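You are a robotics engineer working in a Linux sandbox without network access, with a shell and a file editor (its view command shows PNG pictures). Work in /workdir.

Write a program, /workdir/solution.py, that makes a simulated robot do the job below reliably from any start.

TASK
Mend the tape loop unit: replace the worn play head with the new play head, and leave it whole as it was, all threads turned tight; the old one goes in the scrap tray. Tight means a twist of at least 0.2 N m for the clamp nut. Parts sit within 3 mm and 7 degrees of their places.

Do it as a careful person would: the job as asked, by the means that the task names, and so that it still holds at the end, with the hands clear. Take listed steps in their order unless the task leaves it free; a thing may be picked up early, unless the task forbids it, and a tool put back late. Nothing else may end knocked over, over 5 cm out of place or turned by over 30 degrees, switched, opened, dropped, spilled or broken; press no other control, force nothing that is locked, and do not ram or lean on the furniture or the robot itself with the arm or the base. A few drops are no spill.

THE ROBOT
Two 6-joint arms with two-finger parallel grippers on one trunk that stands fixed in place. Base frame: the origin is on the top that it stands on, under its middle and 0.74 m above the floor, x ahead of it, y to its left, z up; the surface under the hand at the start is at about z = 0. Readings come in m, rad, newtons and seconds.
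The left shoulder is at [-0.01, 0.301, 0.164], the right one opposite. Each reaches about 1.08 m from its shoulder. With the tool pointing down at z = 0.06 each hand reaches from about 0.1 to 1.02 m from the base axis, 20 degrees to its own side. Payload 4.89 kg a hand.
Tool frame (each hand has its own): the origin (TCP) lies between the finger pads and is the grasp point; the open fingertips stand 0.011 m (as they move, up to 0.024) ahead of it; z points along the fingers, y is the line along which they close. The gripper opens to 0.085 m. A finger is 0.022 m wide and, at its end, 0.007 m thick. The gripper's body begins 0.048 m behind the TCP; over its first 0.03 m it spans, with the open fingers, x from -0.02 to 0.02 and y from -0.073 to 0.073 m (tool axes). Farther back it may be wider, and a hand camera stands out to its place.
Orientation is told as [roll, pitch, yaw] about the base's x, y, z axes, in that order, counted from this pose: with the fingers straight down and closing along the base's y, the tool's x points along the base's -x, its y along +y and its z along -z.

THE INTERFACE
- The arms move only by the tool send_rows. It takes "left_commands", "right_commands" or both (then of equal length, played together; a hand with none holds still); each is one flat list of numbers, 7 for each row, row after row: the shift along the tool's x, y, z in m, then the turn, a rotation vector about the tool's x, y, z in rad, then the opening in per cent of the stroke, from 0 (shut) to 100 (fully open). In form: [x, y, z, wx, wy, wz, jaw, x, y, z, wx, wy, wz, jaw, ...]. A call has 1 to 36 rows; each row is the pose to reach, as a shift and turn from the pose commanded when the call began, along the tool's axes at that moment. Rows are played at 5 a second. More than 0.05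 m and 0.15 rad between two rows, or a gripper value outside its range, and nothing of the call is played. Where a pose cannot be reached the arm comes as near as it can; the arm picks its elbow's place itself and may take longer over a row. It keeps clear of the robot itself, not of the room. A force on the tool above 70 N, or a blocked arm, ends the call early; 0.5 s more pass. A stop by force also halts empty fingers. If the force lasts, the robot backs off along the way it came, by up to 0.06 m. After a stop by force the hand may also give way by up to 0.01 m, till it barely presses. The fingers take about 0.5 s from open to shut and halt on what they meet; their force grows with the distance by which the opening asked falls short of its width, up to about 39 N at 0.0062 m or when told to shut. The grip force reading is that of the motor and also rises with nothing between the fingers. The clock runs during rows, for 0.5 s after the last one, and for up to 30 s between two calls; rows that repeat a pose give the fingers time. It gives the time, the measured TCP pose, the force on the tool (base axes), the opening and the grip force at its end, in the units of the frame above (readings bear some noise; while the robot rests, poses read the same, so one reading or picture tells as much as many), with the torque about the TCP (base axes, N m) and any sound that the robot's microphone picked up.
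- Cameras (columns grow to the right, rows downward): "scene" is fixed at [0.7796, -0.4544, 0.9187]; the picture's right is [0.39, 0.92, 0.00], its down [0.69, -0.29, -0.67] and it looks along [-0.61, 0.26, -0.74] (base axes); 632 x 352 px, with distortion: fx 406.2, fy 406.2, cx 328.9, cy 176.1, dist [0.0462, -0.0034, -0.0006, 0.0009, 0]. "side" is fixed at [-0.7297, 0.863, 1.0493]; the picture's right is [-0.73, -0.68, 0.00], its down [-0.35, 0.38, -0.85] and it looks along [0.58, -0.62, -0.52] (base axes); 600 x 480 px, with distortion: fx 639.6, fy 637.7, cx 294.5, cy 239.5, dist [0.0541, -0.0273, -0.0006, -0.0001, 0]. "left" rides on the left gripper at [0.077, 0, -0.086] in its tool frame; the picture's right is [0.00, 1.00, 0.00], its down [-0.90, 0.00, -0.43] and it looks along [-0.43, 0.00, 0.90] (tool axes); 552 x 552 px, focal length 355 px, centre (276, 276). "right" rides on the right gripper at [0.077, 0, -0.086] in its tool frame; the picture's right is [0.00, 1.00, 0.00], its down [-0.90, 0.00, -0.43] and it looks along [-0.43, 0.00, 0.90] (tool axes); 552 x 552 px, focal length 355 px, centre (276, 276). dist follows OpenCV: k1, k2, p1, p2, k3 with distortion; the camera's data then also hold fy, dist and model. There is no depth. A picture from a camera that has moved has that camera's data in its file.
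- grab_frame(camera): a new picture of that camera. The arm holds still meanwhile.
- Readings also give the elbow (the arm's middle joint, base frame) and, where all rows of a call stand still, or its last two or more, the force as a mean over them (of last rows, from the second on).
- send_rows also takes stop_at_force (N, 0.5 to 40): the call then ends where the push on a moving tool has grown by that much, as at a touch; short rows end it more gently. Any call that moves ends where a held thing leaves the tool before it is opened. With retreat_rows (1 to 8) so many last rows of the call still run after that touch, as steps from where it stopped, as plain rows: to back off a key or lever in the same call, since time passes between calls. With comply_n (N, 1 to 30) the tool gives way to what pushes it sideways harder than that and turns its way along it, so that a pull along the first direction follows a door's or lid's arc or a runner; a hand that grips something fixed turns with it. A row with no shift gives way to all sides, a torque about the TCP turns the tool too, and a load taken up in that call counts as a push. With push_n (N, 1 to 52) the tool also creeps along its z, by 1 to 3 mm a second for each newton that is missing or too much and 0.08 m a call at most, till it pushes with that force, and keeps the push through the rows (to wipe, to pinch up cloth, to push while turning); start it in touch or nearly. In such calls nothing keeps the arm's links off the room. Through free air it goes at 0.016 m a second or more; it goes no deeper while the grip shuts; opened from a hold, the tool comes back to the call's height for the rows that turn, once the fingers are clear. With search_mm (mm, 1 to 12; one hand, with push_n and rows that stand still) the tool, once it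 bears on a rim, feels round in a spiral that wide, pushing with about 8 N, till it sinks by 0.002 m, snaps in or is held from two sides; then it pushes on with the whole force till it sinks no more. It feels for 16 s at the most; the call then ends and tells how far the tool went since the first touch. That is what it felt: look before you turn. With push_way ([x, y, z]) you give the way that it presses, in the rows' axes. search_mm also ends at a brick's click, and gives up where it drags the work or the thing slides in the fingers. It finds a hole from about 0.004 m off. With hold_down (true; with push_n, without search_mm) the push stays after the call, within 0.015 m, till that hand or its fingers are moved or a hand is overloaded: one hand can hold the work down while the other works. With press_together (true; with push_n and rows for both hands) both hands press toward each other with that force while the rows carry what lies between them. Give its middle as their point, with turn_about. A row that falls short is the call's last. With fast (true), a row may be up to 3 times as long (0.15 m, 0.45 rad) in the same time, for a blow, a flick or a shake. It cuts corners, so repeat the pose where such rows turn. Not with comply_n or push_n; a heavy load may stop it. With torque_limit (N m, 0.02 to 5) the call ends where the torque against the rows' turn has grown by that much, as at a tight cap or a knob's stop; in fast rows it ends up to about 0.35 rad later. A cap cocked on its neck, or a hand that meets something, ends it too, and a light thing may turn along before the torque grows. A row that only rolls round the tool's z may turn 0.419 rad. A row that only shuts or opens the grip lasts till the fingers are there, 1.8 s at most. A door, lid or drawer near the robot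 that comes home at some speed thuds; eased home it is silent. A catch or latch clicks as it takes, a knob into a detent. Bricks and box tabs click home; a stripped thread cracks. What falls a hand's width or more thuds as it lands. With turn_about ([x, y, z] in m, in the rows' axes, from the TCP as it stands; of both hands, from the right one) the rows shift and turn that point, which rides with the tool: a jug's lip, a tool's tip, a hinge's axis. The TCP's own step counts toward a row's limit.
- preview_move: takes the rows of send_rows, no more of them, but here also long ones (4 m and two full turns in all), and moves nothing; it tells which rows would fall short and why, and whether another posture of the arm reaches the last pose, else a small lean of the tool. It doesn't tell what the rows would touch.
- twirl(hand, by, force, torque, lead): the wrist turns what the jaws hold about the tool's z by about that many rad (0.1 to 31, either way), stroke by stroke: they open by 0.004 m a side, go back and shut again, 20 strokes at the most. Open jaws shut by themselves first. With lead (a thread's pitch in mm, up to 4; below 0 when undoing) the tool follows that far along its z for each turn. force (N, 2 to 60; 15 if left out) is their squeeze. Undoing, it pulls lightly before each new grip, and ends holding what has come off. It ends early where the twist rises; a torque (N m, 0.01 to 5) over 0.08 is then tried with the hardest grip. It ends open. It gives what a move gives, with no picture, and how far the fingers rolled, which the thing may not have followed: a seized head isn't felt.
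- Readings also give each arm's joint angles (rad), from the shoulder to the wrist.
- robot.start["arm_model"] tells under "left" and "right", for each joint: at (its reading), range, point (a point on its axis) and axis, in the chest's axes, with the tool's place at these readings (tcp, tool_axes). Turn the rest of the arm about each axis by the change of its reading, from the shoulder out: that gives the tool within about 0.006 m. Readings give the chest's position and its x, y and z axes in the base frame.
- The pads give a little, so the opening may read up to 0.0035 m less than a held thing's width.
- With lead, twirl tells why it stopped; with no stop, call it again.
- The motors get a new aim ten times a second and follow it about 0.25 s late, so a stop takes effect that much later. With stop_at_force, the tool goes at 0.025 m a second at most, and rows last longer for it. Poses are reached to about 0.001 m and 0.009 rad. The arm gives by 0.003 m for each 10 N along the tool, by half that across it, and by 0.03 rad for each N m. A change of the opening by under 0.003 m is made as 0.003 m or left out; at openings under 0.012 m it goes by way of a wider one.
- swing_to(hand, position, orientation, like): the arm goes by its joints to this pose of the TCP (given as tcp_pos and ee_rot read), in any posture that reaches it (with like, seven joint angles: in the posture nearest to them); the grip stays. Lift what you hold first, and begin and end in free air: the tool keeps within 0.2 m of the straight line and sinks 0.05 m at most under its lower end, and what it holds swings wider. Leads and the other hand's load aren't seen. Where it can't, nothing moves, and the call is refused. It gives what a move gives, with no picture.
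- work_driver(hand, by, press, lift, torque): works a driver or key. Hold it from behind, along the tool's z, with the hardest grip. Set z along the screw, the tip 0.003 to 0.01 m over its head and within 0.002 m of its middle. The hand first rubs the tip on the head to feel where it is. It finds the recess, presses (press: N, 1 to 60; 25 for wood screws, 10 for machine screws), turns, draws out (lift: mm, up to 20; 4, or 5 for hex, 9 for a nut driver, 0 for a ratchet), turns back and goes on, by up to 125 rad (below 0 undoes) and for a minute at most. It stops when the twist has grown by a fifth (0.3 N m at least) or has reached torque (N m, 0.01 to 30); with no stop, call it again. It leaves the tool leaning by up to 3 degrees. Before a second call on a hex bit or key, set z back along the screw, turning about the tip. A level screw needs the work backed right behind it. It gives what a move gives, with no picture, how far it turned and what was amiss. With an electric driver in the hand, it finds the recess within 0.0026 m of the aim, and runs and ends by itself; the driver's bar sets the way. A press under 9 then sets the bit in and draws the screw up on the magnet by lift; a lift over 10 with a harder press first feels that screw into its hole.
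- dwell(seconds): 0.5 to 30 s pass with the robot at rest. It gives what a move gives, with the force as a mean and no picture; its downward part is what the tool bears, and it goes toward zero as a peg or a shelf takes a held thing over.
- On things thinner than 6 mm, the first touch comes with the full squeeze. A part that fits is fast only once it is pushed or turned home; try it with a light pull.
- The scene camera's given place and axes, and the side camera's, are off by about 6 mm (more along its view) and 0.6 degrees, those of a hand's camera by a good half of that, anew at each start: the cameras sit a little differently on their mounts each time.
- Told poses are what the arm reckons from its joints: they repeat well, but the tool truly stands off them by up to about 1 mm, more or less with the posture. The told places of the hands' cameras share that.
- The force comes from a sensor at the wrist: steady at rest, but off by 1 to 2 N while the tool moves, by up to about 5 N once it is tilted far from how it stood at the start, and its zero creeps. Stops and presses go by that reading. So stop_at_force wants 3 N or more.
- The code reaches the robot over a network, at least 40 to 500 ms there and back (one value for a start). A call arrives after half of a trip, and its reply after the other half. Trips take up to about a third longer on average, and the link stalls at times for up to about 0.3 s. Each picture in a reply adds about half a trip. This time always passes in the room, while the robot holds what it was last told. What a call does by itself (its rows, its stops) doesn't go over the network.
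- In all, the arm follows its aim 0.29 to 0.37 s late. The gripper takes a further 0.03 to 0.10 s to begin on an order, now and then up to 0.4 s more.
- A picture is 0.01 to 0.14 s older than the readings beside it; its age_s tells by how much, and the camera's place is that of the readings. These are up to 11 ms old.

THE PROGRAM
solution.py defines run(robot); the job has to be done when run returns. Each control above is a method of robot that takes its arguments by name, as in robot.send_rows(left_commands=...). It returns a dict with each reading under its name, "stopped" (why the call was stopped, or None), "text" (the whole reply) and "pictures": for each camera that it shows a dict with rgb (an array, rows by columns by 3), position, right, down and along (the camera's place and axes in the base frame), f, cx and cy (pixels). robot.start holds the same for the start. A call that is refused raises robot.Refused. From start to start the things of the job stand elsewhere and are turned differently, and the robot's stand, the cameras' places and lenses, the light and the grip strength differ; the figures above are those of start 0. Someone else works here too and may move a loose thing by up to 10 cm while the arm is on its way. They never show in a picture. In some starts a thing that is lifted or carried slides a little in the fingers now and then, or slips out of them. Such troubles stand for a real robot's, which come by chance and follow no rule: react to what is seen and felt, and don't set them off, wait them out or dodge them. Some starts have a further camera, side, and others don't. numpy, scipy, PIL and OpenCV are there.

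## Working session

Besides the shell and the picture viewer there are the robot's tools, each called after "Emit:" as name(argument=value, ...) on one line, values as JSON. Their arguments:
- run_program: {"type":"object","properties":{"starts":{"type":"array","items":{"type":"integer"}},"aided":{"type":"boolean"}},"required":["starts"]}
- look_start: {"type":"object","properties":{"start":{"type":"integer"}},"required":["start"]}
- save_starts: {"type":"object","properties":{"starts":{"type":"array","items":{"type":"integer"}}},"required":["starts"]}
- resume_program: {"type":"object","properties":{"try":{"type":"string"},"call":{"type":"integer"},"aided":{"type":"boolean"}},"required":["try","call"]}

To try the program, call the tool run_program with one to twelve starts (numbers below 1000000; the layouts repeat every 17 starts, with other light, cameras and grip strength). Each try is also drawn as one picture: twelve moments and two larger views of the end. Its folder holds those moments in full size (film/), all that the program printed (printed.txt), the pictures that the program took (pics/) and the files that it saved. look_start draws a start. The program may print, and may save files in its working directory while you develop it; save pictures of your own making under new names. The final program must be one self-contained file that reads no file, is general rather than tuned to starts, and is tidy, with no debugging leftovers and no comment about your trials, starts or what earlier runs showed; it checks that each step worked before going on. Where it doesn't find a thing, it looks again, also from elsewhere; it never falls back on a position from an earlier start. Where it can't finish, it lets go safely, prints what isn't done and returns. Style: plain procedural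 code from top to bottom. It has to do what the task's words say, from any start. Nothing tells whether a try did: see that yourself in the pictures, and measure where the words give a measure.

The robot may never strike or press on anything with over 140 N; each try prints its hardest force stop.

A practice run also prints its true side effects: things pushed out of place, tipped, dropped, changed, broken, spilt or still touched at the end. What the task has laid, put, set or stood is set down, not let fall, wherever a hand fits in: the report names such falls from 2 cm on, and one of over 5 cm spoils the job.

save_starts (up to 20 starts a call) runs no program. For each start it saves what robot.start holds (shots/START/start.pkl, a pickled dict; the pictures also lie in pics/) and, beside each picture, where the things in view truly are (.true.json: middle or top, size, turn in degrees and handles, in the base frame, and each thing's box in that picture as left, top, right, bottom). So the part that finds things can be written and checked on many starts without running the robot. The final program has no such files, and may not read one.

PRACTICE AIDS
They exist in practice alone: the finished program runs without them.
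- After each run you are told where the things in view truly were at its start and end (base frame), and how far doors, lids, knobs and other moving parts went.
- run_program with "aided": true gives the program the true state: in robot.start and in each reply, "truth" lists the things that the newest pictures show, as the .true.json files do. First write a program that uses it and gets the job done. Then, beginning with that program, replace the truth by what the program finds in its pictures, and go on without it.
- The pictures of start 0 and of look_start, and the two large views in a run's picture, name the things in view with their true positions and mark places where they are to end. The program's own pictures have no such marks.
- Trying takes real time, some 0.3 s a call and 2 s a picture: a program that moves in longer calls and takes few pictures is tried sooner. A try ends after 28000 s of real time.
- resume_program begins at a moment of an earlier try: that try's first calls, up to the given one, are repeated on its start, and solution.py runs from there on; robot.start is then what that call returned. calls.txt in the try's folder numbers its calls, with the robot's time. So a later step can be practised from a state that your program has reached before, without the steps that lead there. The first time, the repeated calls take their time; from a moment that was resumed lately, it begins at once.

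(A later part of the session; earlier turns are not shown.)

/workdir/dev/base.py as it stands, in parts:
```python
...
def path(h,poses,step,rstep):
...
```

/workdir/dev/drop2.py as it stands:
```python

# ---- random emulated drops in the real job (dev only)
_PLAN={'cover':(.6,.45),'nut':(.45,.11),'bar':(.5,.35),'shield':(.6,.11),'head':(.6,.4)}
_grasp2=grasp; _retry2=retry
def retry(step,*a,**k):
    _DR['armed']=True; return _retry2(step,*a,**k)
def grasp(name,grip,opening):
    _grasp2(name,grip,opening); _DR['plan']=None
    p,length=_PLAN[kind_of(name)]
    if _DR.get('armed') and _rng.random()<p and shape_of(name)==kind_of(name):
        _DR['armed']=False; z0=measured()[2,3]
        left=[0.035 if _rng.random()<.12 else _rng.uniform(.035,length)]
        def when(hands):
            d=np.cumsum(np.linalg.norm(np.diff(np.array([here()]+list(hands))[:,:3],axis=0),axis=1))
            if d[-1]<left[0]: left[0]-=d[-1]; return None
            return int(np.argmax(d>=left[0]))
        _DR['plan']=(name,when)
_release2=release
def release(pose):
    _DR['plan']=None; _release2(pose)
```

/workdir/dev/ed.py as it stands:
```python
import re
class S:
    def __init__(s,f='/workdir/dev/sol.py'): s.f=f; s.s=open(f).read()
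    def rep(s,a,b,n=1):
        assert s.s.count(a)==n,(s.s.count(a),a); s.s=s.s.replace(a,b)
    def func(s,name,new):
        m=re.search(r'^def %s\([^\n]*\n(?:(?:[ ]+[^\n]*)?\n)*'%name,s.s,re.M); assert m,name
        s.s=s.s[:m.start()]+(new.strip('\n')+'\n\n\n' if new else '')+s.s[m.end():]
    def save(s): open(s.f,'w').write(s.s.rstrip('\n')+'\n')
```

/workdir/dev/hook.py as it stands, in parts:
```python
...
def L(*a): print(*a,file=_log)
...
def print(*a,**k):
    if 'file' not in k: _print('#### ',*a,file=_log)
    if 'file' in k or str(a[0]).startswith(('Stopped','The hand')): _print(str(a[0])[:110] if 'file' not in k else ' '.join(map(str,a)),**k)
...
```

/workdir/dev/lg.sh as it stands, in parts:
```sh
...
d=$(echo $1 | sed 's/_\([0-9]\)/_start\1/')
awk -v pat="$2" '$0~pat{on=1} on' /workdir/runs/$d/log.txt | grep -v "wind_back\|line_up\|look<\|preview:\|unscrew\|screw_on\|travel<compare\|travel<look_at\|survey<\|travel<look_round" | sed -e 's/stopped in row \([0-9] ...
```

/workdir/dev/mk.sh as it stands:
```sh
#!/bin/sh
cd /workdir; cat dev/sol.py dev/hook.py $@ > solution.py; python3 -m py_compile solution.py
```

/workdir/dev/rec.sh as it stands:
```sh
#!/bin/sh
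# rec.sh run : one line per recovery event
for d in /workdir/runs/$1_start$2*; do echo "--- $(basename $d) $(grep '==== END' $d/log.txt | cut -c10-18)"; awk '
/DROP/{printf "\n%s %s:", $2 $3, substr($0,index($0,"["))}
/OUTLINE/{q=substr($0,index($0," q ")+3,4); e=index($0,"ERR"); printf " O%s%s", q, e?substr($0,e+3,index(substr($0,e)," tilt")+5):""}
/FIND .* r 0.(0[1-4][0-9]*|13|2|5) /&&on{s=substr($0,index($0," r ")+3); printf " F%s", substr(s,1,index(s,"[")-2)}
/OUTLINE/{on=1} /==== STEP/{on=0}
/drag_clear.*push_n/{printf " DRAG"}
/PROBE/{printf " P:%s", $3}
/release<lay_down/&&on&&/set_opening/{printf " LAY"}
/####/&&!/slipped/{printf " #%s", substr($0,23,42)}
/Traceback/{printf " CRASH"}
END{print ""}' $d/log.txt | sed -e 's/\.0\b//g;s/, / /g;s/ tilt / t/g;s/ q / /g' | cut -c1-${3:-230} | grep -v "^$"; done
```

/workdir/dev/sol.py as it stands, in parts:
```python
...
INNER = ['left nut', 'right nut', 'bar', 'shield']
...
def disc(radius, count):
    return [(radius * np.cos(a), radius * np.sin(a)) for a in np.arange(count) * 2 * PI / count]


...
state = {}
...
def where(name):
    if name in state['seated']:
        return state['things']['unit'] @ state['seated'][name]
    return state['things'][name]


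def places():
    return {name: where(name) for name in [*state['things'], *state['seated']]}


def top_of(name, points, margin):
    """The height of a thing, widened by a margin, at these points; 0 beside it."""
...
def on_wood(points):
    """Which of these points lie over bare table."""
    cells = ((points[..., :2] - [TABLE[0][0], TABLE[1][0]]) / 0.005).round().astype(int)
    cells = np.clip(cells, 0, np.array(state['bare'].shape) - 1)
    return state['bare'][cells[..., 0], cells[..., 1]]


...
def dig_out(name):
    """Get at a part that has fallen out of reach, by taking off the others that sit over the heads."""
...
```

Emit:
resume_program(try="040_start224", call=265, aided=true)

```text
start 224: the program ran to its end; ended at 1343 s after 387 calls; force stops 0; side effects: none; picture: runs/042_start224/film.png
truly, at the start (base frame, m): tape loop unit middle [0.157, 0.052, 0.066], turned -88.0 degrees; new play head middle [0.236, 0.359, 0.009], turned 158.0 degrees; head cover middle [0.145, 0.052, 0.105], turned -88.0 degrees; echo scrap top [0.217, -0.296, 0.004], turned -84.0 degrees; echo leaflet middle [0.466, -0.059, 0.133], turned -84.0 degrees
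truly, at the end (base frame, m): tape loop unit middle [0.157, 0.052, 0.066], turned -88.0 degrees; new play head middle [0.146, 0.015, 0.091], turned -88.0 degrees; head shield middle [0.145, 0.051, 0.103], turned -88.0 degrees; clamp bar middle [0.145, 0.052, 0.113], turned -88.0 degrees; clamp nut middle [0.142, 0.13, 0.124], turned 95.0 degrees; clamp nut middle [0.148, -0.026, 0.124], turned -56.0 degrees; head cover middle [0.145, 0.052, 0.105], turned -88.0 degrees; worn play head middle [0.216, -0.295, 0.019], turned -84.0 degrees; echo scrap top [0.217, -0.296, 0.004], turned -84.0 degrees; spare head pad middle [0.214, 0.298, 0.006], turned -114.0 degrees; echo leaflet middle [0.466, -0.059, 0.133], turned -84.0 degrees; scrap tray middle [0.217, -0.296, 0.011], turned -84.0 degrees
```

```bash
cd /workdir; grep -E "STEP|####|OUTLINE|MOVED|PROBE|search_mm|FIND.*nut|set_opening<grasp|drag_clear.*push_n" runs/042_start224/log.txt | sed -e 's/stopped in row.*/STOP/' | cut -c1-140 | head -70
```

```text
==== STEP remove shield t 535.1
272 t544 set_opening<grasp<take 1  [145.1, 53.2, 123.0] [0.0, -1.53] F [1.6, 0.3, 0.6] T 0.02 w 28.9  
==== STEP remove left nut t 559.9
==== STEP fish left nut t 559.9
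   !!MOVED nut [[0.151, 0.117, 0.089], [0.214, -0.023, 0.088]] -> [0.147, 0.115, 0.088] 90
287 t572 set_opening<grasp<take 1  [144.5, 108.9, 113.0] [-0.01, -1.53] F [4.2, -5.2, 2.8] T -0.08 w 22.0  
==== STEP empty_hand t 576.4
   !!MOVED nut [[0.54, 0.458, 0.012], [0.214, -0.023, 0.088]] -> [0.544, 0.462, 0.013] 90
==== STEP remove left nut t 622.7
   FIND left nut r 0.13 q 0.14 nut [525.5, 500.0, 0.0] 45.0 ERR [-18.5, 38.0] -1.0 tilt 90 0.1s
   OUTLINE left nut r 0.2 q 0.83 [542.0, 460.0, 14.0] tilt 69 ERR [-2.0, -2.0, 1.0] tilt 90 2.4s
   FIND left nut r 0.019 q 0.09 nut [550.2, 460.8, 0.0] -113.0 ERR [6.2, -1.2] 21.0 tilt 90 0.0s
   FIND left nut r 0.2 q 0.22 nut [558.4, 510.1, 0.0] -113.0 ERR [14.4, 48.1] 21.0 tilt 90 0.1s
   FIND left nut r 0.5 q 0.41 nut [519.1, 225.7, 0.0] -113.0 ERR [-24.9, -236.3] 21.0 tilt 90 3.9s
   FIND left nut r 0.5 q 0.30 nut [628.0, 334.8, 0.0] -113.0 ERR [84.0, -127.2] 21.0 tilt 90 3.3s
383 t744 set_opening<grasp<take 1  [541.8, 460.3, 32.9] [0.0, -0.4] F [0.9, 0.6, -0.1] T 0.02 w 25.8  
   !!MOVED nut [[0.547, 0.46, 0.013], [0.214, -0.023, 0.088]] -> [0.541, 0.471, 0.007] 0
   FIND left nut r 0.13 q 0.98 nut [540.0, 471.1, 0.0] 45.0 ERR [-1.0, 0.1] 26.0 tilt 0 0.1s
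   FIND left nut r 0.11 q 1.00 nut [540.1, 471.6, 0.0] 45.0 ERR [-0.9, 0.6] 26.0 tilt 0 0.0s
   PROBE nut False/t0
   FIND left nut r 0.11 q 1.00 nut [540.7, 472.3, 0.0] 45.0 ERR [-0.3, 0.3] 26.0 tilt 0 0.0s
==== STEP record_unit t 785.9
==== STEP scrap_worn_head t 825.6
438 t838 set_opening<grasp<take 1  [146.9, 16.0, 117.1] [0.0, 0.04] F [1.3, 0.6, 0.2] T 0.01 w 17.9  
==== STEP refit new head t 865.7
455 t877 set_opening<grasp<take 1  [349.7, 264.4, 41.0] [0.0, -0.79] F [0.4, 0.0, 1.0] T 0.01 w 17.9  
464 t911 push<fit_in<refit 3 {'push_n': 6, 'search_mm': 4} [145.2, 15.7, 116.4] [0.02, -3.11] F [1.6, 1.0, 0.3] T 0.03 w 17.9 IH [-0.0, 1.0,
==== STEP refit shield t 921.4
477 t933 set_opening<grasp<take 1  [211.1, 54.8, 107.3] [-0.0, -1.53] F [0.9, 0.6, 1.1] T 0.04 w 28.9  
==== STEP refit bar t 952.4
497 t972 set_opening<grasp<take 1  [574.4, 281.3, 25.7] [0.0, 0.79] F [1.6, -0.4, 0.1] T 0.02 w 17.9  
==== STEP refit right nut t 1003.3
   FIND right nut r 0.008 q 0.86 nut [213.3, -21.5, 81.5] -94.9 ERR [-0.7, 1.5] 2.1 tilt 0 0.0s
517 t1014 set_opening<grasp<take 1  [213.3, -21.0, 107.5] [0.0, -0.87] F [1.4, -0.4, -0.2] T 0.02 w 24.7  
525 t1031 push<fit_in<refit 3 {'push_n': 6, 'search_mm': 4} [146.6, -25.7, 150.0] [-0.0, 0.04] F [0.3, -0.5, 0.2] T 0.02 w 24.7 IH [-1.0, -0
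==== STEP refit left nut t 1117.5
   FIND left nut r 0.11 q 0.97 nut [540.5, 472.4, 0.0] 45.0 ERR [-0.5, 0.4] 26.0 tilt 0 0.0s
####  Trying again, as the fingers met something on their way to the left nut.
   FIND left nut r 0.13 q 0.98 nut [540.7, 471.8, 0.0] 45.0 ERR [-0.3, -0.2] 26.0 tilt 0 0.1s
   FIND left nut r 0.11 q 1.03 nut [540.6, 471.8, 0.0] 45.0 ERR [-0.4, -0.2] 26.0 tilt 0 0.0s
####  Trying again, as the fingers met something on their way to the left nut.
   FIND left nut r 0.13 q 0.98 nut [540.7, 471.9, 0.0] 45.0 ERR [-0.3, -0.1] 26.0 tilt 0 0.1s
   FIND left nut r 0.11 q 1.03 nut [540.9, 471.9, 0.0] 45.0 ERR [-0.1, -0.1] 26.0 tilt 0 0.0s
586 t1168 set_opening<grasp<take 1  [541.1, 472.1, 26.2] [0.0, -1.57] F [0.8, 0.2, 0.2] T 0.01 w 24.7  
595 t1193 push<fit_in<refit 3 {'push_n': 6, 'search_mm': 4} [141.4, 130.0, 150.3] [0.0, 0.04] F [0.2, -0.3, 0.9] T 0.03 w 24.7 IH [-0.0, -0.
==== STEP refit cover t 1282.3
633 t1295 set_opening<grasp<take 1  [425.5, 384.4, 45.6] [0.0, -0.8] F [0.7, 0.6, 0.1] T 0.01 w 52.4  
641 t1324 push<fit_in<refit 3 {'push_n': 6, 'search_mm': 4} [144.3, 52.8, 121.4] [0.0, -1.54] F [2.2, 0.4, 1.0] T 0.01 w 52.1 IH [-1.0, 1.0,
```

```bash
cd /workdir; tail -n 16 runs/042_start224/log.txt | grep -v "PIC" | sed -e 's/stopped in row.*/STOP/' | cut -c1-230; grep -B1 "met something" runs/042_start224/log.txt | cut -c1-130
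```

```text
639 t1312 move<line_up<fit_in 2  [145.4, 52.9, 211.9] [0.0, -1.53] F [0.7, 0.6, -1.3] T 0.0 w 52.4 IH [-1.0, 1.0, -0.0] y-0 t0 
640 t1319 move<fit_in<refit 34 {'stop_at_force': 4} [144.9, 52.2, 121.4] [0.0, -1.53] F [0.2, 1.1, 1.4] T 0.0 w 52.1 IH [-1.0, 0.0, 2.0] y-0 t0 STOP
641 t1324 push<fit_in<refit 3 {'push_n': 6, 'search_mm': 4} [144.3, 52.8, 121.4] [0.0, -1.54] F [2.2, 0.4, 1.0] T 0.01 w 52.1 IH [-1.0, 1.0, 2.0] y0 t0 the left tool went since the first touch: [-0.0008, 0.0004, 0.0001] STOP
642 t1325 move<push<fit_in 1  [144.3, 52.8, 121.4] [0.0, -1.54] F [2.3, 0.4, 0.6] T 0.0 w 52.1 IH [-1.0, 1.0, 2.0] y0 t0 
643 t1326 set_opening<release<refit 1  [144.3, 52.9, 121.4] [0.0, -1.54] F [0.8, 0.5, 0.2] T 0.0 w 82.5  
644 t1328 move<rise<release 5  [144.1, 52.8, 183.5] [0.0, -1.54] F [1.0, 1.0, -0.3] T -0.01 w 82.5  
645 t1330 set_opening<refit<carry_out 1  [144.1, 52.7, 183.3] [0.0, -1.54] F [1.1, 0.8, -0.4] T -0.01 w 85.1  
   FIND unit r 0.11 q 0.84 unit [145.0, 52.9, 0.0] -87.8 ERR [-0.0, 1.3] 0.2 tilt 0 0.1s
647 t1332 set_opening<press_cover<refit 1  [144.1, 52.7, 183.3] [0.0, -1.54] F [0.9, 0.9, -0.2] T -0.01 w 0.0  
648 t1334 move<press_cover<refit 1  [145.2, 53.1, 183.2] [0.0, -1.54] F [0.8, 0.3, -0.1] T -0.01 w 0.0  
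649 t1336 move<press_cover<refit 10 {'stop_at_force': 4} [145.0, 52.8, 161.9] [0.0, -1.54] F [1.2, -0.4, 1.5] T 0.01 w 0.0  STOP
650 t1340 push<press_cover<refit 12 {'push_n': 25} [145.5, 52.7, 160.4] [0.0, -1.54] F [0.5, 5.3, 24.7] T 0.0 w 0.0  heard: snap
651 t1341 move<push<press_cover 1  [145.4, 52.7, 160.6] [0.0, -1.54] F [2.8, 1.8, 8.8] T 0.0 w 0.0  
652 t1343 move<rise<press_cover 3  [144.8, 53.1, 179.9] [0.0, -1.54] F [0.6, 0.0, -1.0] T -0.01 w 0.0  
==== END t 1342.6 mount [-6.5, -1.0, 4.4, 3.5, -1.0, -1.8]
561 t1129 move<grasp<take 11 {'stop_at_force': 6} [540.8, 472.8, 29.6] [0.0, -0.78] F [0.8, -0.1, 0.0] T 0.02 w 41.4  stopped in r
####  Trying again, as the fingers met something on their way to the left nut.
--
573 t1147 move<grasp<take 10 {'stop_at_force': 6} [540.7, 471.6, 34.4] [-0.0, -0.0] F [1.0, -0.2, 0.3] T 0.01 w 40.7  stopped in r
####  Trying again, as the fingers met something on their way to the left nut.
```

```bash
cd /workdir; cat > dev/e38.py <<'EOF'
import sys; sys.path.insert(0,'dev')
from ed import S
s=S()
s.rep("""    others = [other for other in places() if other not in ('new head', 'tray')]
""","""    littered = ~on_wood(spots[:, None, :2] + disc(0.04, 12)).all(1)
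    others = [other for other in places() if other not in ('new head', 'tray')]
""")
s.rep("""        costs = np.abs(distances) + 2 * inward + 0.2 * np.sum(np.any(crowded, 2), 0) + 0.005 * rank
""","""        costs = np.abs(distances) + 2 * inward + 0.2 * (np.any(crowded, 2).sum(0) + littered[good]) + 0.005 * rank
""")
s.func('carry_out','''def carry_out(step, *names):
    """Do a step; if its part has fallen where the others on the unit hide it, dig that out first."""
    try:
        retry(step, *names)
    except Trouble:
        fallen = state['strayed'].intersection(names, INNER)
        if state['held'] or not any(top_of('unit', where(name)[None, :3, 3], 0.01) for name in fallen):
            raise
        dig_out(*names)
        retry(step, *names)
''')
s.rep("""    except (Trouble, robot.Refused) as trouble:
        print(f'Stopped""","""    except Exception as trouble:
        print(f'Stopped""")
s.rep("""    except (Trouble, Mishap, robot.Refused) as trouble:
""","""    except Exception as trouble:
""")
s.save()
EOF
python3 dev/e38.py
cat >> dev/hook.py <<'EOF'
_co=carry_out
def carry_out(step,*a):
    try: return _co(step,*a)
    except Trouble: raise
    except Exception: L(_tb.format_exc()); raise
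EOF
cat > dev/drop3.py <<'EOF'
_PLAN.update({'cover':(.15,.45),'nut':(.75,.11),'bar':(.2,.35),'shield':(.3,.11),'head':(.2,.4)})
EOF
sh dev/mk.sh dev/drop.py dev/drop2.py dev/drop3.py
```

```text
(no output)
```

Emit:
run_program(starts=[225,226,227,228,229,230,231,232], aided=true)

```text
start 225: the program ran to its end; ended at 2693 s after 1401 calls; force stops 3, the hardest at 74 N; side effects: none; picture: runs/043_start225/film.png
truly, at the start (base frame, m): tape loop unit middle [0.218, 0.125, 0.066], turned -86.0 degrees; new play head middle [0.273, 0.374, 0.015], turned -28.0 degrees; head cover middle [0.206, 0.124, 0.105], turned -86.0 degrees; echo scrap top [0.242, -0.211, 0.004], turned -59.0 degrees; echo leaflet middle [0.492, 0.104, 0.133], turned -96.0 degrees; spare head pad middle [0.225, 0.393, 0.006], turned -93.0 degrees; purple mini lead middle [0.395, 0.607, 0.011]
truly, at the end (base frame, m): tape loop unit middle [0.218, 0.125, 0.066], turned -86.0 degrees; erase head middle [0.203, 0.16, 0.091], turned -84.0 degrees; record head middle [0.206, 0.124, 0.091], turned -84.0 degrees; new play head middle [0.208, 0.088, 0.091], turned -86.0 degrees; head shield middle [0.233, 0.129, 0.084], turned -84.0 degrees; clamp bar middle [0.381, 0.431, 0.005], turned -45.0 degrees; clamp nut middle [0.3, 0.161, 0.081], turned -41.0 degrees; clamp nut middle [0.353, 0.334, 0.007], turned 13.0 degrees; head cover middle [0.516, 0.461, 0.033], turned -90.0 degrees; worn play head middle [0.241, -0.209, 0.019], turned -149.0 degrees; echo scrap top [0.242, -0.211, 0.004], turned -59.0 degrees; echo leaflet middle [0.492, 0.104, 0.133], turned -96.0 degrees; spare head pad middle [0.225, 0.393, 0.006], turned -93.0 degrees
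Stopped, as the hand cannot get at the shield. Not done: fit the left nut; fit the cover.

start 226: the program ran to its end; ended at 1944 s after 1006 calls; force stops 0; side effects: none; picture: runs/043_start226/film.png
truly, at the start (base frame, m): tape loop unit middle [0.215, 0.029, 0.066], turned -108.0 degrees; new play head middle [0.279, 0.333, 0.015], turned -112.0 degrees; head cover middle [0.203, 0.033, 0.105], turned -108.0 degrees; echo scrap top [0.247, -0.288, 0.004], turned -69.0 degrees; echo leaflet middle [0.495, -0.013, 0.133], turned -98.0 degrees; red kids t-shirt middle [0.452, -0.518, 0.044], its own corners (two of the hem, then the upper outer ends) [[0.446, -0.458, 0.01], [0.46, -0.519, 0.006], [0.349, -0.561, 0.005], [0.534, -0.471, 0.005]], the middle of its top edge [0.422, -0.563, 0.009], 16% lying open; merch bin middle [0.44, -0.513, 0.043], turned -90.0 degrees; scrap tray middle [0.247, -0.288, 0.011], turned -69.0 degrees
truly, at the end (base frame, m): tape loop unit middle [0.215, 0.029, 0.066], turned -108.0 degrees; new play head middle [0.192, -0.001, 0.091], turned -108.0 degrees; head cover middle [0.203, 0.033, 0.105], turned 72.0 degrees; worn play head middle [0.246, -0.287, 0.019], turned -70.0 degrees; echo scrap top [0.247, -0.288, 0.004], turned -69.0 degrees; spare head pad middle [0.23, 0.304, 0.006], turned -87.0 degrees; purple mini lead middle [0.395, 0.507, 0.011]

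start 227: the program ran to its end; ended at 1324 s after 689 calls; force stops 0; side effects: none; picture: runs/043_start227/film.png
truly, at the start (base frame, m): tape loop unit middle [0.227, 0.074, 0.066], turned -100.0 degrees; new play head middle [0.248, 0.341, 0.015], turned -122.0 degrees; head cover middle [0.215, 0.076, 0.105], turned -100.0 degrees; echo scrap top [0.256, -0.192, 0.004], turned -77.0 degrees; echo leaflet middle [0.518, 0.11, 0.133], turned -80.0 degrees; purple mini plug middle [0.549, 0.607, 0.014], turned -90.0 degrees; red mini plug middle [0.549, 0.639, 0.014], turned -90.0 degrees; green mini plug middle [0.549, 0.671, 0.014], turned -90.0 degrees; orange mini plug middle [0.549, 0.703, 0.014], turned -90.0 degrees; purple mini lead middle [0.395, 0.607, 0.011]; red mini lead middle [0.395, 0.639, 0.011]; left lead board middle [0.395, 0.655, 0.004], turned -90.0 degrees; green mini lead middle [0.395, 0.671, 0.011]; orange mini lead middle [0.395, 0.703, 0.011]
truly, at the end (base frame, m): tape loop unit middle [0.227, 0.074, 0.066], turned -100.0 degrees; new play head middle [0.209, 0.04, 0.091], turned -100.0 degrees; head cover middle [0.215, 0.076, 0.105], turned -100.0 degrees; worn play head middle [0.257, -0.193, 0.019], turned -77.0 degrees; echo scrap top [0.256, -0.192, 0.004], turned -77.0 degrees; spare head pad middle [0.236, 0.39, 0.006], turned -90.0 degrees; echo leaflet middle [0.531, 0.102, 0.133], turned -83.0 degrees

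start 228: the program ran to its end; ended at 548 s after 309 calls; force stops 0; side effects: none; picture: runs/043_start228/film.png
truly, at the start (base frame, m): tape loop unit middle [0.172, 0.089, 0.066], turned -83.0 degrees; new play head middle [0.273, 0.403, 0.009], turned 65.0 degrees; head cover middle [0.16, 0.088, 0.105], turned -83.0 degrees; echo scrap top [0.233, -0.19, 0.004], turned -75.0 degrees; echo leaflet middle [0.464, 0.057, 0.133], turned -80.0 degrees; purple mini plug middle [0.549, 0.607, 0.014], turned -90.0 degrees; purple mini lead middle [0.395, 0.607, 0.011]; red mini plug middle [0.549, 0.639, 0.014], turned -90.0 degrees; red mini lead middle [0.395, 0.639, 0.011]; scrap tray middle [0.233, -0.19, 0.011], turned -75.0 degrees; left lead board middle [0.395, 0.655, 0.004], turned -90.0 degrees; green mini plug middle [0.549, 0.671, 0.014], turned -90.0 degrees
truly, at the end (base frame, m): tape loop unit middle [0.172, 0.09, 0.066], turned -83.0 degrees; new play head middle [0.38, 0.383, 0.015], turned -90.0 degrees; head shield middle [0.16, 0.088, 0.103], turned -83.0 degrees; clamp bar middle [0.16, 0.088, 0.113], turned -83.0 degrees; clamp nut middle [0.217, 0.175, 0.088], turned 19.0 degrees; clamp nut middle [0.563, 0.408, 0.012], turned 100.0 degrees; head cover middle [0.365, 0.514, 0.033], turned 1.0 degrees; echo scrap top [0.233, -0.19, 0.004], turned -75.0 degrees; echo leaflet middle [0.464, 0.057, 0.133], turned -80.0 degrees; spare head pad middle [0.215, 0.413, 0.006], turned -105.0 degrees
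Stopped, as the hand cannot get at the right nut. Not done: take off the right nut; take off the bar; take off

start 229: the program ran to its end; ended at 1639 s after 967 calls; force stops 0; side effects: none; picture: runs/043_start229/film.png
truly, at the start (base frame, m): tape loop unit middle [0.164, 0.074, 0.066], turned -92.0 degrees; new play head middle [0.212, 0.44, 0.015], turned -89.0 degrees; head cover middle [0.152, 0.075, 0.105], turned -92.0 degrees; echo scrap top [0.242, -0.183, 0.004], turned -97.0 degrees; echo leaflet middle [0.469, 0.064, 0.133], turned -74.0 degrees
truly, at the end (base frame, m): tape loop unit middle [0.164, 0.074, 0.066], turned -92.0 degrees; new play head middle [0.151, 0.038, 0.091], turned -92.0 degrees; head cover middle [0.152, 0.075, 0.105], turned -92.0 degrees; worn play head middle [0.24, -0.185, 0.019], turned -97.0 degrees; echo scrap top [0.242, -0.183, 0.004], turned -97.0 degrees; spare head pad middle [0.23, 0.39, 0.006], turned -90.0 degrees; echo leaflet middle [0.469, 0.064, 0.133], turned -74.0 degrees

start 230: the program ran to its end; ended at 1472 s after 796 calls; force stops 0; side effects: none; picture: runs/043_start230/film.png
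truly, at the start (base frame, m): tape loop unit middle [0.216, 0.002, 0.066], turned -82.0 degrees; new play head middle [0.237, 0.281, 0.027], turned -38.0 degrees; head cover middle [0.204, 0.0, 0.105], turned -82.0 degrees; echo scrap top [0.22, -0.356, 0.004], turned -82.0 degrees; red kids t-shirt middle [0.452, -0.568, 0.044], its own corners (two of the hem, then the upper outer ends) [[0.446, -0.508, 0.01], [0.46, -0.569, 0.006], [0.349, -0.611, 0.005], [0.534, -0.521, 0.005]], the middle of its top edge [0.422, -0.613, 0.009], 16% lying open; echo leaflet middle [0.483, -0.114, 0.133], turned -82.0 degrees; merch bin middle [0.44, -0.563, 0.043], turned -90.0 degrees
truly, at the end (base frame, m): tape loop unit middle [0.216, 0.002, 0.066], turned -82.0 degrees; new play head middle [0.209, -0.036, 0.091], turned -82.0 degrees; head cover middle [0.204, 0.0, 0.105], turned -82.0 degrees; worn play head middle [0.218, -0.353, 0.019], turned -173.0 degrees; echo scrap top [0.22, -0.356, 0.004], turned -82.0 degrees; purple mini lead middle [0.395, 0.457, 0.011]; red mini lead middle [0.395, 0.489, 0.011]; purple mini plug middle [0.242, 0.457, 0.014], turned 90.0 degrees; spare head pad middle [0.207, 0.276, 0.006], turned -76.0 degrees

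start 231: the program ran to its end; ended at 2358 s after 1302 calls; force stops 0; side effects: none; picture: runs/043_start231/film.png
truly, at the start (base frame, m): tape loop unit middle [0.206, 0.087, 0.066], turned -107.0 degrees; new play head middle [0.287, 0.427, 0.009], turned 105.0 degrees; head cover middle [0.194, 0.091, 0.105], turned -107.0 degrees; echo scrap top [0.263, -0.215, 0.004], turned -72.0 degrees; echo leaflet middle [0.506, 0.054, 0.133], turned -92.0 degrees; purple mini plug middle [0.549, 0.607, 0.014], turned -90.0 degrees; red mini plug middle [0.549, 0.639, 0.014], turned -90.0 degrees; green mini plug middle [0.549, 0.671, 0.014], turned -90.0 degrees; orange mini plug middle [0.549, 0.703, 0.014], turned -90.0 degrees; purple mini lead middle [0.395, 0.607, 0.011]; red mini lead middle [0.395, 0.639, 0.011]
truly, at the end (base frame, m): tape loop unit middle [0.177, 0.003, 0.066], turned -106.0 degrees; erase head middle [0.176, 0.041, 0.091], turned -106.0 degrees; record head middle [0.166, 0.007, 0.091], turned -106.0 degrees; new play head middle [0.157, -0.028, 0.091], turned -105.0 degrees; head shield middle [0.19, -0.039, 0.083], turned -106.0 degrees; clamp bar middle [0.366, 0.475, 0.005], turned 0.0 degrees; clamp nut middle [0.365, 0.311, 0.007], turned -105.0 degrees; clamp nut middle [0.209, -0.086, 0.088], turned -161.0 degrees; head cover middle [0.515, 0.415, 0.033], turned -90.0 degrees; worn play head middle [0.26, -0.214, 0.019], turned -72.0 degrees; echo scrap top [0.263, -0.215, 0.004], turned -72.0 degrees; spare head pad middle [0.22, 0.403, 0.006], turned -86.0 degrees
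Stopped, as the fingers did not close on the shield, time after time. Not done: fit the shield; fit the bar; f

start 232: the program ran to its end; ended at 1857 s after 895 calls; force stops 0; side effects: none; picture: runs/043_start232/film.png
truly, at the start (base frame, m): tape loop unit middle [0.198, 0.034, 0.066], turned -89.0 degrees; new play head middle [0.29, 0.335, 0.011], turned 82.0 degrees; head cover middle [0.186, 0.033, 0.105], turned -89.0 degrees; echo scrap top [0.243, -0.311, 0.004], turned -115.0 degrees; echo leaflet middle [0.493, -0.051, 0.133], turned -107.0 degrees; purple mini plug middle [0.549, 0.507, 0.014], turned -90.0 degrees
truly, at the end (base frame, m): tape loop unit middle [0.198, 0.034, 0.066], turned -89.0 degrees; new play head middle [0.187, -0.003, 0.091], turned -88.0 degrees; head cover middle [0.186, 0.034, 0.105], turned -89.0 degrees; worn play head middle [0.241, -0.31, 0.019], turned -115.0 degrees; echo scrap top [0.243, -0.311, 0.004], turned -115.0 degrees; spare head pad middle [0.229, 0.337, 0.006], turned -96.0 degrees; purple mini lead middle [0.395, 0.507, 0.011]
```

```bash
cd /workdir; sh dev/rec.sh 043 "" 240
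```

```text
--- 043_start225 t 2693.3 
rightnut [78 43 160]: O2.25 [-3 -2 -1] t166 F0.019 0.19 nut F0.13 0.75 nut P:True/t180 P:False/t0
barat [-280 157 53]: O1.52 [-2 -6 6] t0 3 F0.046 0.97 bar P:False/t0
rightnut [-260 205 43]: O1.33 [-3 -3 6] t0 2 F0.019 0.96 nut P:False/t0
leftnut [-21 67 124]: O0.62 [-61 -117 -5] t0 3 F0.019 0.00 nut F0.2 0.00 nut F0.5 0.05 nut F0.5 0.34 nut
rightnut [78 41 167]: O2.76 [-5 -1 -2] t19  F0.019 0.87 nut # a move ended early: stopped in row 1 (lef # a move ended early: stopped in row 1 (lef P:False/t0
shieldat [-14 45 146]: O4.41 [-2 -1 -1] t29  F0.032 0.00 shield DRAG O5.27 [-2 -1 -0] t29  F0.032 0.00 shield DRAG O5.34 F0.032 0.00 shield DRAG O5.38 [-1 -0 -1] t29  F0.032 0.00 shield DRAG O5.36 F0.032 0.00 shield DRAG O5.39 [-2 0 2] t30 
--- 043_start226 t 1944.0 
newhead [-284 28 66]: O1.68 [3 2 4] t90  F0.019 0.66 head on its side F0.13 0.68 head on its back F0.13 0.97 head P:False/t0
leftnut [-78 46 143]: O2.36 [-0 2 -2] t90  F0.019 0.40 nut F0.13 0.19 nut O1.01 [2 3 -2] t90  F0.019 0.14 nut P:True/t0 P:True/tNone O1.33 F0.019 0.72 nut P:True/t180 P:False/t0
rightnut [29 54 133]: O3.66 [-154 -322 81] t0 3 F0.019 0.90 nut P:False/t0 # a move ended early: stopped in row 6 (lef O2.65 [1 1 7] t90  F0.049 0.53 cover on its side P:False/t0 O4.35 [-3 3 -0] t94  F0.049 0.25 cover on its side F0.13 0.96
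--- 043_start227 t 1323.7 
coverat [-140 20 213]: O3.14 [8 3 19] t180 F0.049 0.80 cover upside down # a move ended early: out of reach. P:False/t0
leftnut [-82 41 167]: O1.73 [-0 1 -3] t163 F0.019 0.00 nut F0.13 0.83 nut P:True/tNone P:False/t0
barat [3 9 173]: O-0 O-0
leftnut [-210 48 66]: O2.49 [0 -1 2] t0 3 F0.019 0.68 nut P:False/t0
--- 043_start228 t 547.5 m
leftnut [-63 58 135]: O4.40 F0.019 0.80 nut P:False/t0
rightnut [78 44 154]: O3.15 F0.019 0.25 nut F0.13 0.19 nut O1.48 [-58 -208 175] t90  F0.019 0.00 nut #hand cannot get at the right nut. Not done
--- 043_start229 t 1639.0 
leftnut [-79 54 140]: O3.54 F0.019 0.85 nut P:False/t0
rightnut [75 44 167]: O1.71 F0.019 0.00 nut DRAG O1.88 F0.019 0.00 nut F0.13 0.83 nut P:True/t180 # a move ended early: stopped in row 10 (le # the fingers did not close on the right nu F0.13 0.18 nut O0.87 [-1 -2 3] t90  F0.019 0.08 nut F0
rightnut [-312 177 41]: O1.36 [-1 -0 5] t0 2 F0.019 0.98 nut P:False/t0
leftnut [-79 94 123]: O3.44 [-1 1 3] t0 3 F0.019 0.97 nut P:False/t0
coverat [-323 179 126]: O1.09 [7 2 11] t0 3 F0.049 0.79 cover P:False/t0
--- 043_start230 t 1472.0 
leftnut [-78 54 123]: O3.47 [-1 -0 -2] t0 3 F0.019 0.94 nut P:False/t0
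rightnut [78 42 167]: O1.56 [-17 -162 -8] t0 3 F0.019 0.61 nut DRAG O2.80 [-12 -184 -10] t0 3 F0.019 0.59 nut P:True/tNone P:False/t0
barat [-11 5 172]: O-0 O-0
rightnut [-277 148 43]: O0.28 [-3 -2 6] t0 2 O0.31 [-2 -1 7] t0 3 F0.2 0.98 nut P:False/t0
leftnut [-78 48 136]: O1.00 [1 -1 2] t0 3 F0.019 0.93 nut P:False/t0
--- 043_start231 t 2357.4 
coverat [-102 27 213]: O3.69 [-3 3 16] t90  F0.049 0.89 cover on its side DRAG F0.13 0.87 cover on its side P:False/t0
leftnut [-78 44 167]: O1.74 [0 2 -3] t162 F0.019 0.16 nut F0.13 0.80 nut P:True/t180 P:False/t0
shieldat [-0 -0 146]: O4.85 [-2 1 0] t157 F0.032 0.00 shield DRAG O9.38 F0.032 0.00 shield # the fingers did not close on the shield. O7.00 F0.032 0.00 shield O6.80 F0.032 0.00 shield # the fingers did not close on the shield. O6.92 F0.032 
--- 043_start232 t 1856.5 
 # a move ended early: stopped in row 7 (lef
rightnut [64 28 174]: O2.28 [3 -1 -3] t90  F0.019 0.14 nut O2.13 F0.019 0.67 nut P:True/tNone P:False/t0
newhead [-148 148 76]: O2.49 [2 2 -1] t90  F0.019 0.59 head on its side O1.26 [3 1 -1] t0 2 F0.019 0.99 head F0.13 0.98 head P:False/t0
barat [-45 72 172]: O3.87 [6 -2 -4] t30  F0.046 0.16 bar F0.13 0.99 bar P:False/t0
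rightnut [-141 159 54]: O1.26 [-1 -0 4] t0 3 F0.019 0.91 nut P:False/t0
```

```bash
cd /workdir; for s in 225 226 227 229 232; do echo "-- $s"; grep -B2 "ended early" runs/043_start$s/log.txt | grep -v "^--\|preview" | sed -e 's/; the commanded.*//; s/(left hand)//' | cut -c1-215; done
```

```text
-- 225
725 t1380 move<lies_upside_down<lies_upside_down 17 {'stop_at_force': 6} [348.4, 328.7, 34.3] [-0.0, -0.79] F [-0.3, 0.5, 0.0] T -0.01 w 41.3  
726 t1381 set_opening<lies_upside_down<lies_upside_down 1  [348.9, 329.0, 36.1] [-0.0, -0.79] F [-0.4, 0.6, 0.3] T 0.0 w 17.9  stopped in row 1 : the held thing left the tool
####  Trying again, as a move ended early: stopped in row 1 : the held thing left the tool
732 t1393 move<lies_upside_down<lies_upside_down 17 {'stop_at_force': 6} [349.2, 330.0, 34.3] [-0.0, -0.79] F [-0.8, 0.3, -0.7] T -0.01 w 41.6  
733 t1394 set_opening<lies_upside_down<lies_upside_down 1  [349.4, 330.5, 36.3] [-0.0, -0.79] F [-0.2, 0.1, 0.2] T 0.0 w 17.6  stopped in row 1 : the held thing left the tool
####  Trying again, as a move ended early: stopped in row 1 : the held thing left the tool
-- 226
817 t1561 travel<bring_over<fit_in 36  [255.1, 172.9, 212.8] [0.0, -1.59] F [4.9, 2.3, -1.9] T 0.29 w 52.6 IH [-1.0, 0.0, 36.0] y-0 t1 
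818 t1563 travel<bring_over<fit_in 14  [239.9, 130.6, 222.7] [-0.0, -1.68] F [-2.3, 1.2, 16.6] T -0.06 w 27.7 IH [2.0, -0.0, 41.0] y0 t30 stopped in row 6 : the held thing left the tool
####  Trying again, as a move ended early: stopped in row 6 : the held thing left the tool
-- 227
   FIND cover r 0.008 q 0.91 cover upside down [370.9, 234.5, 65.0] -80.6 ERR [0.9, 0.5] 0.4 tilt 180 0.0s
127 t184 move<line_up<grasp 26  [359.0, 305.2, 146.7] [0.87, 2.21] F [0.9, 2.3, 0.0] T -0.31 w 81.9  left hand out of reach, approached as far as the arm can: row 5 (row 5: the arm would meet the robot's body; short
####  Trying again, as a move ended early: out of reach.
-- 229
389 t664 travel<go_over<approach 10  [345.8, 458.7, 84.7] [0.75, 2.05] F [-0.2, 0.2, -0.5] T 0.02 w 85.3  stops so far: 1 stopped in row 10 : the arm was blocked (arm near the robot's body)
####  Trying again, as a move ended early: stopped in row 10 : the arm was blocked (arm near the robot's body)
-- 232
123 t264 move<unscrew<take 1  [184.1, 111.3, 153.4] [-0.0, 2.03] F [-0.1, 0.0, -0.7] T -0.03 w 25.0 IH [-1.0, -0.0, 1.0] y0 t0 
124 t266 move<take<remove 7  [184.2, 111.4, 165.2] [-0.0, 2.03] F [-0.2, -0.1, -0.1] T -0.02 w 21.8 IH [0.0, 0.0, 16.0] y0 t0 stopped in row 7 : the held thing left the tool
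####  Trying again, as a move ended early: stopped in row 7 : the held thing left the tool
```

```bash
cd /workdir; n=$(grep -n "DROP right nut" runs/043_start228/log.txt | head -1 | cut -d: -f1); tail -n +$n runs/043_start228/log.txt | grep -v "PIC\|survey\|compare<\|look_at" | sed -e 's/stopped in row.*/STOP/' | cut -c1-150 | tail -n 28
```

```text
   DROP right nut at [78.0, 44.0, 154.0]
218 t399 travel<bring_over<lay_down 16  [217.0, 16.6, 127.7] [-0.0, 0.6] F [-0.3, 0.5, -0.2] T 0.0 w 32.6 IH [8.0, 4.0, 25.0] y0 t50 
219 t401 travel<bring_over<lay_down 1  [217.0, 16.7, 127.7] [-0.0, 0.6] F [-0.1, 0.4, 0.0] T 0.01 w 0.0 IH [8.0, 4.0, 25.0] y0 t50 
####  Trying again, as the right nut slipped out of the fingers.
220 t403 move<rise<empty_hand 6  [217.3, 17.3, 178.3] [-0.0, 0.6] F [-0.2, 0.3, -0.8] T 0.01 w 0.0  
   OUTLINE right nut r 0.2 q 3.15 [207.0, 16.0, 83.0] tilt 60  3.6s
   FIND right nut r 0.019 q 0.25 nut [203.0, 15.3, 72.0] -97.0 ERR [-5.0, -0.7] -26.0 tilt 50 0.0s
255 t456 travel<go_over<approach 16  [207.0, 15.9, 178.2] [0.0, 3.02] F [0.3, 0.5, 0.0] T 0.0 w 85.3  
256 t457 move<line_up<grasp 2  [207.0, 15.9, 178.2] [0.0, 3.02] F [0.4, 0.4, 0.0] T 0.0 w 40.8  
257 t461 move<grasp<grasp 15 {'stop_at_force': 6} [206.6, 15.8, 107.7] [0.0, 3.02] F [0.6, 1.1, 0.3] T 0.0 w 40.8  
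258 t462 set_opening<grasp<grasp 1  [206.6, 15.8, 107.7] [0.0, 3.02] F [0.2, 0.7, 0.6] T 0.01 w 25.2  
259 t465 move<take<approach 9 {'stop_at_force': 12} [206.8, 16.0, 132.9] [0.0, 3.02] F [0.4, -0.1, -0.3] T -0.01 w 25.2 IH [0.0, -1.0, 0.0] y0 t50 
260 t467 move<rise<take 9  [206.4, 16.4, 184.4] [0.0, 3.02] F [0.7, -0.2, -0.3] T -0.04 w 25.2 IH [1.0, -1.0, -0.0] y0 t50 
262 t478 travel<bring_over<lay_down 36  [369.2, 356.1, 126.4] [0.22, -1.89] F [0.5, -0.7, -0.2] T 0.02 w 25.2 IH [1.0, -0.0, -0.0] y0 t63 
263 t484 travel<bring_over<lay_down 27  [572.4, 415.1, 60.3] [0.52, 0.0] F [0.9, -0.5, -0.3] T -0.05 w 25.2 IH [1.0, -1.0, 1.0] y0 t79 
264 t485 move<line_up<lower_onto 2  [572.3, 415.1, 60.3] [0.52, 0.0] F [0.9, -0.6, -0.1] T -0.04 w 25.2 IH [1.0, -1.0, 1.0] y0 t79 
265 t488 move<lower_onto<lay_down 18 {'stop_at_force': 4} [572.5, 414.5, 33.5] [0.52, 0.0] F [1.4, 0.5, 0.8] T 0.01 w 25.2 IH [2.0, -1.0, -0.0] y0 t80
266 t489 set_opening<release<release 1  [572.4, 414.5, 33.4] [0.52, 0.0] F [0.9, 0.4, 0.2] T 0.02 w 38.8  
267 t490 move<rise<release 3  [572.1, 414.6, 73.5] [0.52, 0.0] F [0.7, -0.8, 0.2] T -0.07 w 38.8  
   FIND right nut r 0.13 q 0.19 nut [560.2, 412.6, 0.0] 90.0 ERR [-2.8, 4.6] -10.0 tilt 90 0.1s
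   OUTLINE right nut r 0.2 q 1.48 [505.0, 200.0, 187.0] tilt 47 ERR [-58.0, -208.0, 175.0] tilt 90 2.4s
   FIND right nut r 0.019 q 0.00 nut [0.0, 0.0, 0.0] -0.0 ERR [-563.0, -408.0] -10.0 tilt 90 0.0s
####  Stopped, as the hand cannot get at the right nut. Not done: take off the right nut; take off the bar; take off the shield; look at the heads; pu
307 t544 move<rise<empty_hand 1  [505.8, 194.7, 322.2] [0.2, -1.36] F [1.3, -0.4, 0.1] T 0.04 w 85.3  
309 t548 travel<let_go 14  [359.5, 329.1, 420.3] [0.2, 0.0] F [1.3, -0.3, 0.5] T 0.01 w 85.3  
==== END t 547.5 mount [3.4, -1.0, 3.6, 4.2, 0.9, 3.8]
```

```bash
cd /workdir; for s in 225 231; do n=$(grep -n "DROP shield" runs/043_start$s/log.txt | tail -1 | cut -d: -f1); echo "-- $s"; tail -n +$n runs/043_start$s/log.txt | grep -v "survey\|compare<\|look_at\|preview\|PIC\|FIND\|line_up" | sed -e 's/stopped in row [0-9]* (left hand)://; s/the force on the tool changed.*/STOP/; s/{.push_n.*}/PUSH/; s/{.stop_at_force.: \([0-9]*\)}/S\1/' | cut -c1-140 | head -24; done; grep -n "stops so far\|70 N" runs/043_start225/log.txt | cut -c1-200 | head -5; grep "MOVED echo" runs/043_start227/log.txt | head -3
```

```text
-- 225
   DROP shield at [-14.0, 45.0, 146.0]
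772 t1466 travel<bring_over<lay_down 10  [258.5, 146.4, 120.8] [0.0, -1.49] F [-0.4, 0.3, -0.4] T -0.01 w 37.1 IH [-10.0, -27.0, 18.0] y2 t2
773 t1467 travel<bring_over<lay_down 1  [258.5, 146.4, 120.9] [0.0, -1.49] F [-0.7, 0.5, -0.5] T 0.0 w 0.0 IH [-10.0, -27.0, 18.0] y2 t29 
####  Trying again, as the shield slipped out of the fingers.
774 t1469 move<rise<empty_hand 4  [258.5, 146.3, 153.5] [0.0, -1.49] F [-0.3, 0.1, -1.4] T -0.04 w 0.0  
   OUTLINE shield r 0.2 q 4.41 [230.0, 134.0, 83.0] tilt 5 ERR [-2.0, -1.0, -1.0] tilt 29 4.6s
809 t1533 travel<drag_clear<approach 4  [230.4, 133.8, 153.7] [-0.0, -1.43] F [-0.3, 0.7, -0.5] T -0.01 w 85.1  
810 t1535 set_opening<drag_clear<approach 1  [230.4, 133.8, 153.7] [-0.0, -1.43] F [-0.5, 0.2, -0.3] T -0.01 w 0.0  
811 t1539 move<drag_clear<approach 21 S4 [231.0, 133.5, 115.9] [-0.0, -1.43] F [0.4, 0.0, 0.4] T -0.04 w 0.0   STOP
   !!MOVED head shield [0.232, 0.135, 0.084] -84.0 29 -> [0.233, 0.129, 0.084] -84.0 29
812 t1544 drag_clear<approach<remove 24 PUSH [243.1, -25.9, 95.3] [-0.0, -1.43] F [-0.6, 0.7, -0.9] T -0.01 w 0.0  
813 t1546 move<rise<drag_clear 5  [242.8, -25.4, 143.9] [-0.0, -1.43] F [-0.5, 0.3, -1.3] T -0.01 w 0.0  
   OUTLINE shield r 0.2 q 5.27 [231.0, 128.0, 84.0] tilt 31 ERR [-2.0, -1.0, -0.0] tilt 29 4.6s
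848 t1611 travel<drag_clear<approach 4  [235.2, 100.9, 157.4] [0.0, -1.42] F [-0.6, 0.5, -0.5] T -0.02 w 85.1  
849 t1612 set_opening<drag_clear<approach 1  [235.3, 100.9, 157.2] [0.0, -1.42] F [-0.3, 0.5, -0.8] T -0.02 w 0.0  
850 t1616 move<drag_clear<approach 21 S4 [235.2, 100.8, 115.4] [0.0, -1.42] F [-0.1, 0.6, -0.5] T -0.02 w 0.0   STOP
851 t1622 drag_clear<approach<remove 24 PUSH [247.7, -58.1, 89.2] [0.0, -1.42] F [-0.9, 0.6, -0.9] T -0.03 w 0.0  
852 t1623 move<rise<drag_clear 3  [247.4, -57.8, 119.2] [0.0, -1.42] F [-0.2, 0.4, -1.0] T -0.03 w 0.0  
   OUTLINE shield r 0.2 q 5.34 [231.0, 128.0, 83.0] tilt 5  4.5s
887 t1687 travel<drag_clear<approach 4  [227.3, 153.7, 152.9] [-0.0, -1.44] F [-0.1, 0.0, -0.8] T -0.01 w 85.1  
888 t1689 set_opening<drag_clear<approach 1  [227.2, 153.6, 152.7] [-0.0, -1.44] F [-0.7, 0.1, -0.9] T -0.02 w 0.0  
889 t1692 move<drag_clear<approach 21 S4 [227.7, 154.0, 116.8] [-0.0, -1.44] F [-0.1, 0.3, -0.1] T -0.02 w 0.0   STOP
890 t1698 drag_clear<approach<remove 24 PUSH [239.4, -5.3, 102.1] [0.0, -1.44] F [-0.9, 0.6, -1.2] T -0.04 w 0.0  
891 t1700 move<rise<drag_clear 5  [239.2, -5.2, 143.7] [0.0, -1.44] F [-0.8, 0.5, -1.4] T -0.01 w 0.0  
-- 231
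   DROP shield at [-0.0, -0.0, 146.0]
440 t832 travel<bring_over<fit_in 11  [193.8, 91.3, 145.6] [0.0, -1.87] F [0.4, 0.9, 0.1] T -0.01 w 37.2 IH [-1.0, 36.0, 43.0] y0 t157 
441 t833 travel<bring_over<fit_in 1  [193.8, 91.2, 145.6] [0.0, -1.87] F [0.3, 0.7, 0.1] T -0.01 w 0.0 IH [-1.0, 36.0, 43.0] y0 t157 
####  Trying again, as the shield slipped out of the fingers.
442 t835 move<rise<empty_hand 4  [193.4, 91.5, 177.9] [0.0, -1.87] F [0.2, 0.9, -0.8] T -0.03 w 0.0  
   OUTLINE shield r 0.2 q 4.85 [226.0, 81.0, 83.0] tilt 17 ERR [-2.0, 1.0, 0.0] tilt 157 4.3s
477 t915 travel<drag_clear<approach 6  [226.4, 81.0, 153.8] [0.0, -1.89] F [0.2, 0.6, -0.3] T 0.01 w 84.8  
478 t916 set_opening<drag_clear<approach 1  [226.4, 81.0, 153.6] [0.0, -1.89] F [0.5, 0.8, -0.1] T 0.01 w 0.0  
479 t920 move<drag_clear<approach 21 S4 [226.7, 81.1, 110.4] [0.0, -1.89] F [0.3, 0.6, 1.0] T -0.01 w 0.0   STOP
   !!MOVED tape loop unit [0.206, 0.087, 0.066] -107.0 0 -> [0.178, 0.004, 0.066] -106.0 0
   !!MOVED erase head [0.205, 0.125, 0.091] -107.0 0 -> [0.176, 0.042, 0.091] -106.0 0
   !!MOVED record head [0.194, 0.091, 0.091] -107.0 0 -> [0.166, 0.007, 0.091] -106.0 0
   !!MOVED new play head [0.184, 0.057, 0.091] -107.0 1 -> [0.157, -0.027, 0.091] -105.0 0
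   !!MOVED head shield [0.228, 0.08, 0.083] -107.0 157 -> [0.193, -0.036, 0.084] -106.0 155
480 t926 drag_clear<approach<fit_in 24 PUSH [181.1, -65.2, 103.5] [-0.01, -1.91] F [11.1, 29.7, 5.1] T -0.85 w 0.0  
   !!MOVED head shield [0.193, -0.036, 0.084] -106.0 155 -> [0.191, -0.039, 0.083] -106.0 155
481 t928 move<rise<drag_clear 5  [178.0, -72.3, 143.5] [-0.0, -1.88] F [0.0, 0.2, -0.4] T -0.03 w 0.0  
   OUTLINE shield r 0.2 q 9.38 [240.0, 151.0, 131.0] tilt 9  4.2s
516 t986 travel<go_over<approach 18  [247.6, 154.0, 202.6] [0.35, 0.37] F [-0.2, 0.7, 0.1] T 0.0 w 85.3  
518 t990 move<grasp<grasp 10 S6 [247.6, 154.1, 153.2] [0.34, 0.36] F [-0.3, 1.0, -0.5] T 0.06 w 47.2  
519 t991 set_opening<grasp<grasp 1  [247.6, 154.1, 153.1] [0.34, 0.36] F [-0.5, 1.1, -0.3] T 0.07 w 0.0  
520 t992 set_opening<grasp<grasp 1  [247.6, 154.1, 153.1] [0.34, 0.36] F [-0.6, 1.0, -0.2] T 0.06 w 47.6  
####  Trying again, as the fingers did not close on the shield.
521 t994 move<rise<empty_hand 4  [247.3, 154.4, 191.4] [0.34, 0.36] F [-0.8, 1.2, -0.7] T 0.02 w 47.6  
957:1085 t2086 drag_clear<approach<remove 24 {'push_n': 5, 'push_way': [0.002999995500002024, 0.003999971333403366, 0.9999875000500413]} [260.8, 89.9, 104.2] [-0.0, 1.69] F [-0.7, 0.3, -0.6] T 0.0 w 0
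958:1086 t2088 move<rise<drag_clear 8  [260.4, 89.8, 178.2] [-0.0, 1.69] F [-0.3, 0.0, -1.4] T -0.04 w 0.0  stops so far: 1, the hardest at 70 N
959:1088 t2090 travel<compare<hunt 4  [208.3, 77.2, 226.5] [0.1, 1.65] F [0.0, 0.1, -1.1] T -0.03 w 85.1  stops so far: 1, the hardest at 70 N
961:1091 t2095 travel<compare<hunt 16  [188.1, 122.3, 227.3] [0.1, 0.07] F [0.2, -0.3, -1.1] T 0.0 w 85.1  stops so far: 1, the hardest at 70 N
963:1094 t2100 travel<compare<hunt 16  [201.0, 170.3, 227.0] [0.1, -1.5] F [-0.4, -0.1, -0.8] T -0.02 w 85.1  stops so far: 1, the hardest at 70 N
   !!MOVED echo leaflet [0.518, 0.11, 0.133] -80.0 0 -> [0.531, 0.102, 0.133] -83.0 0
```

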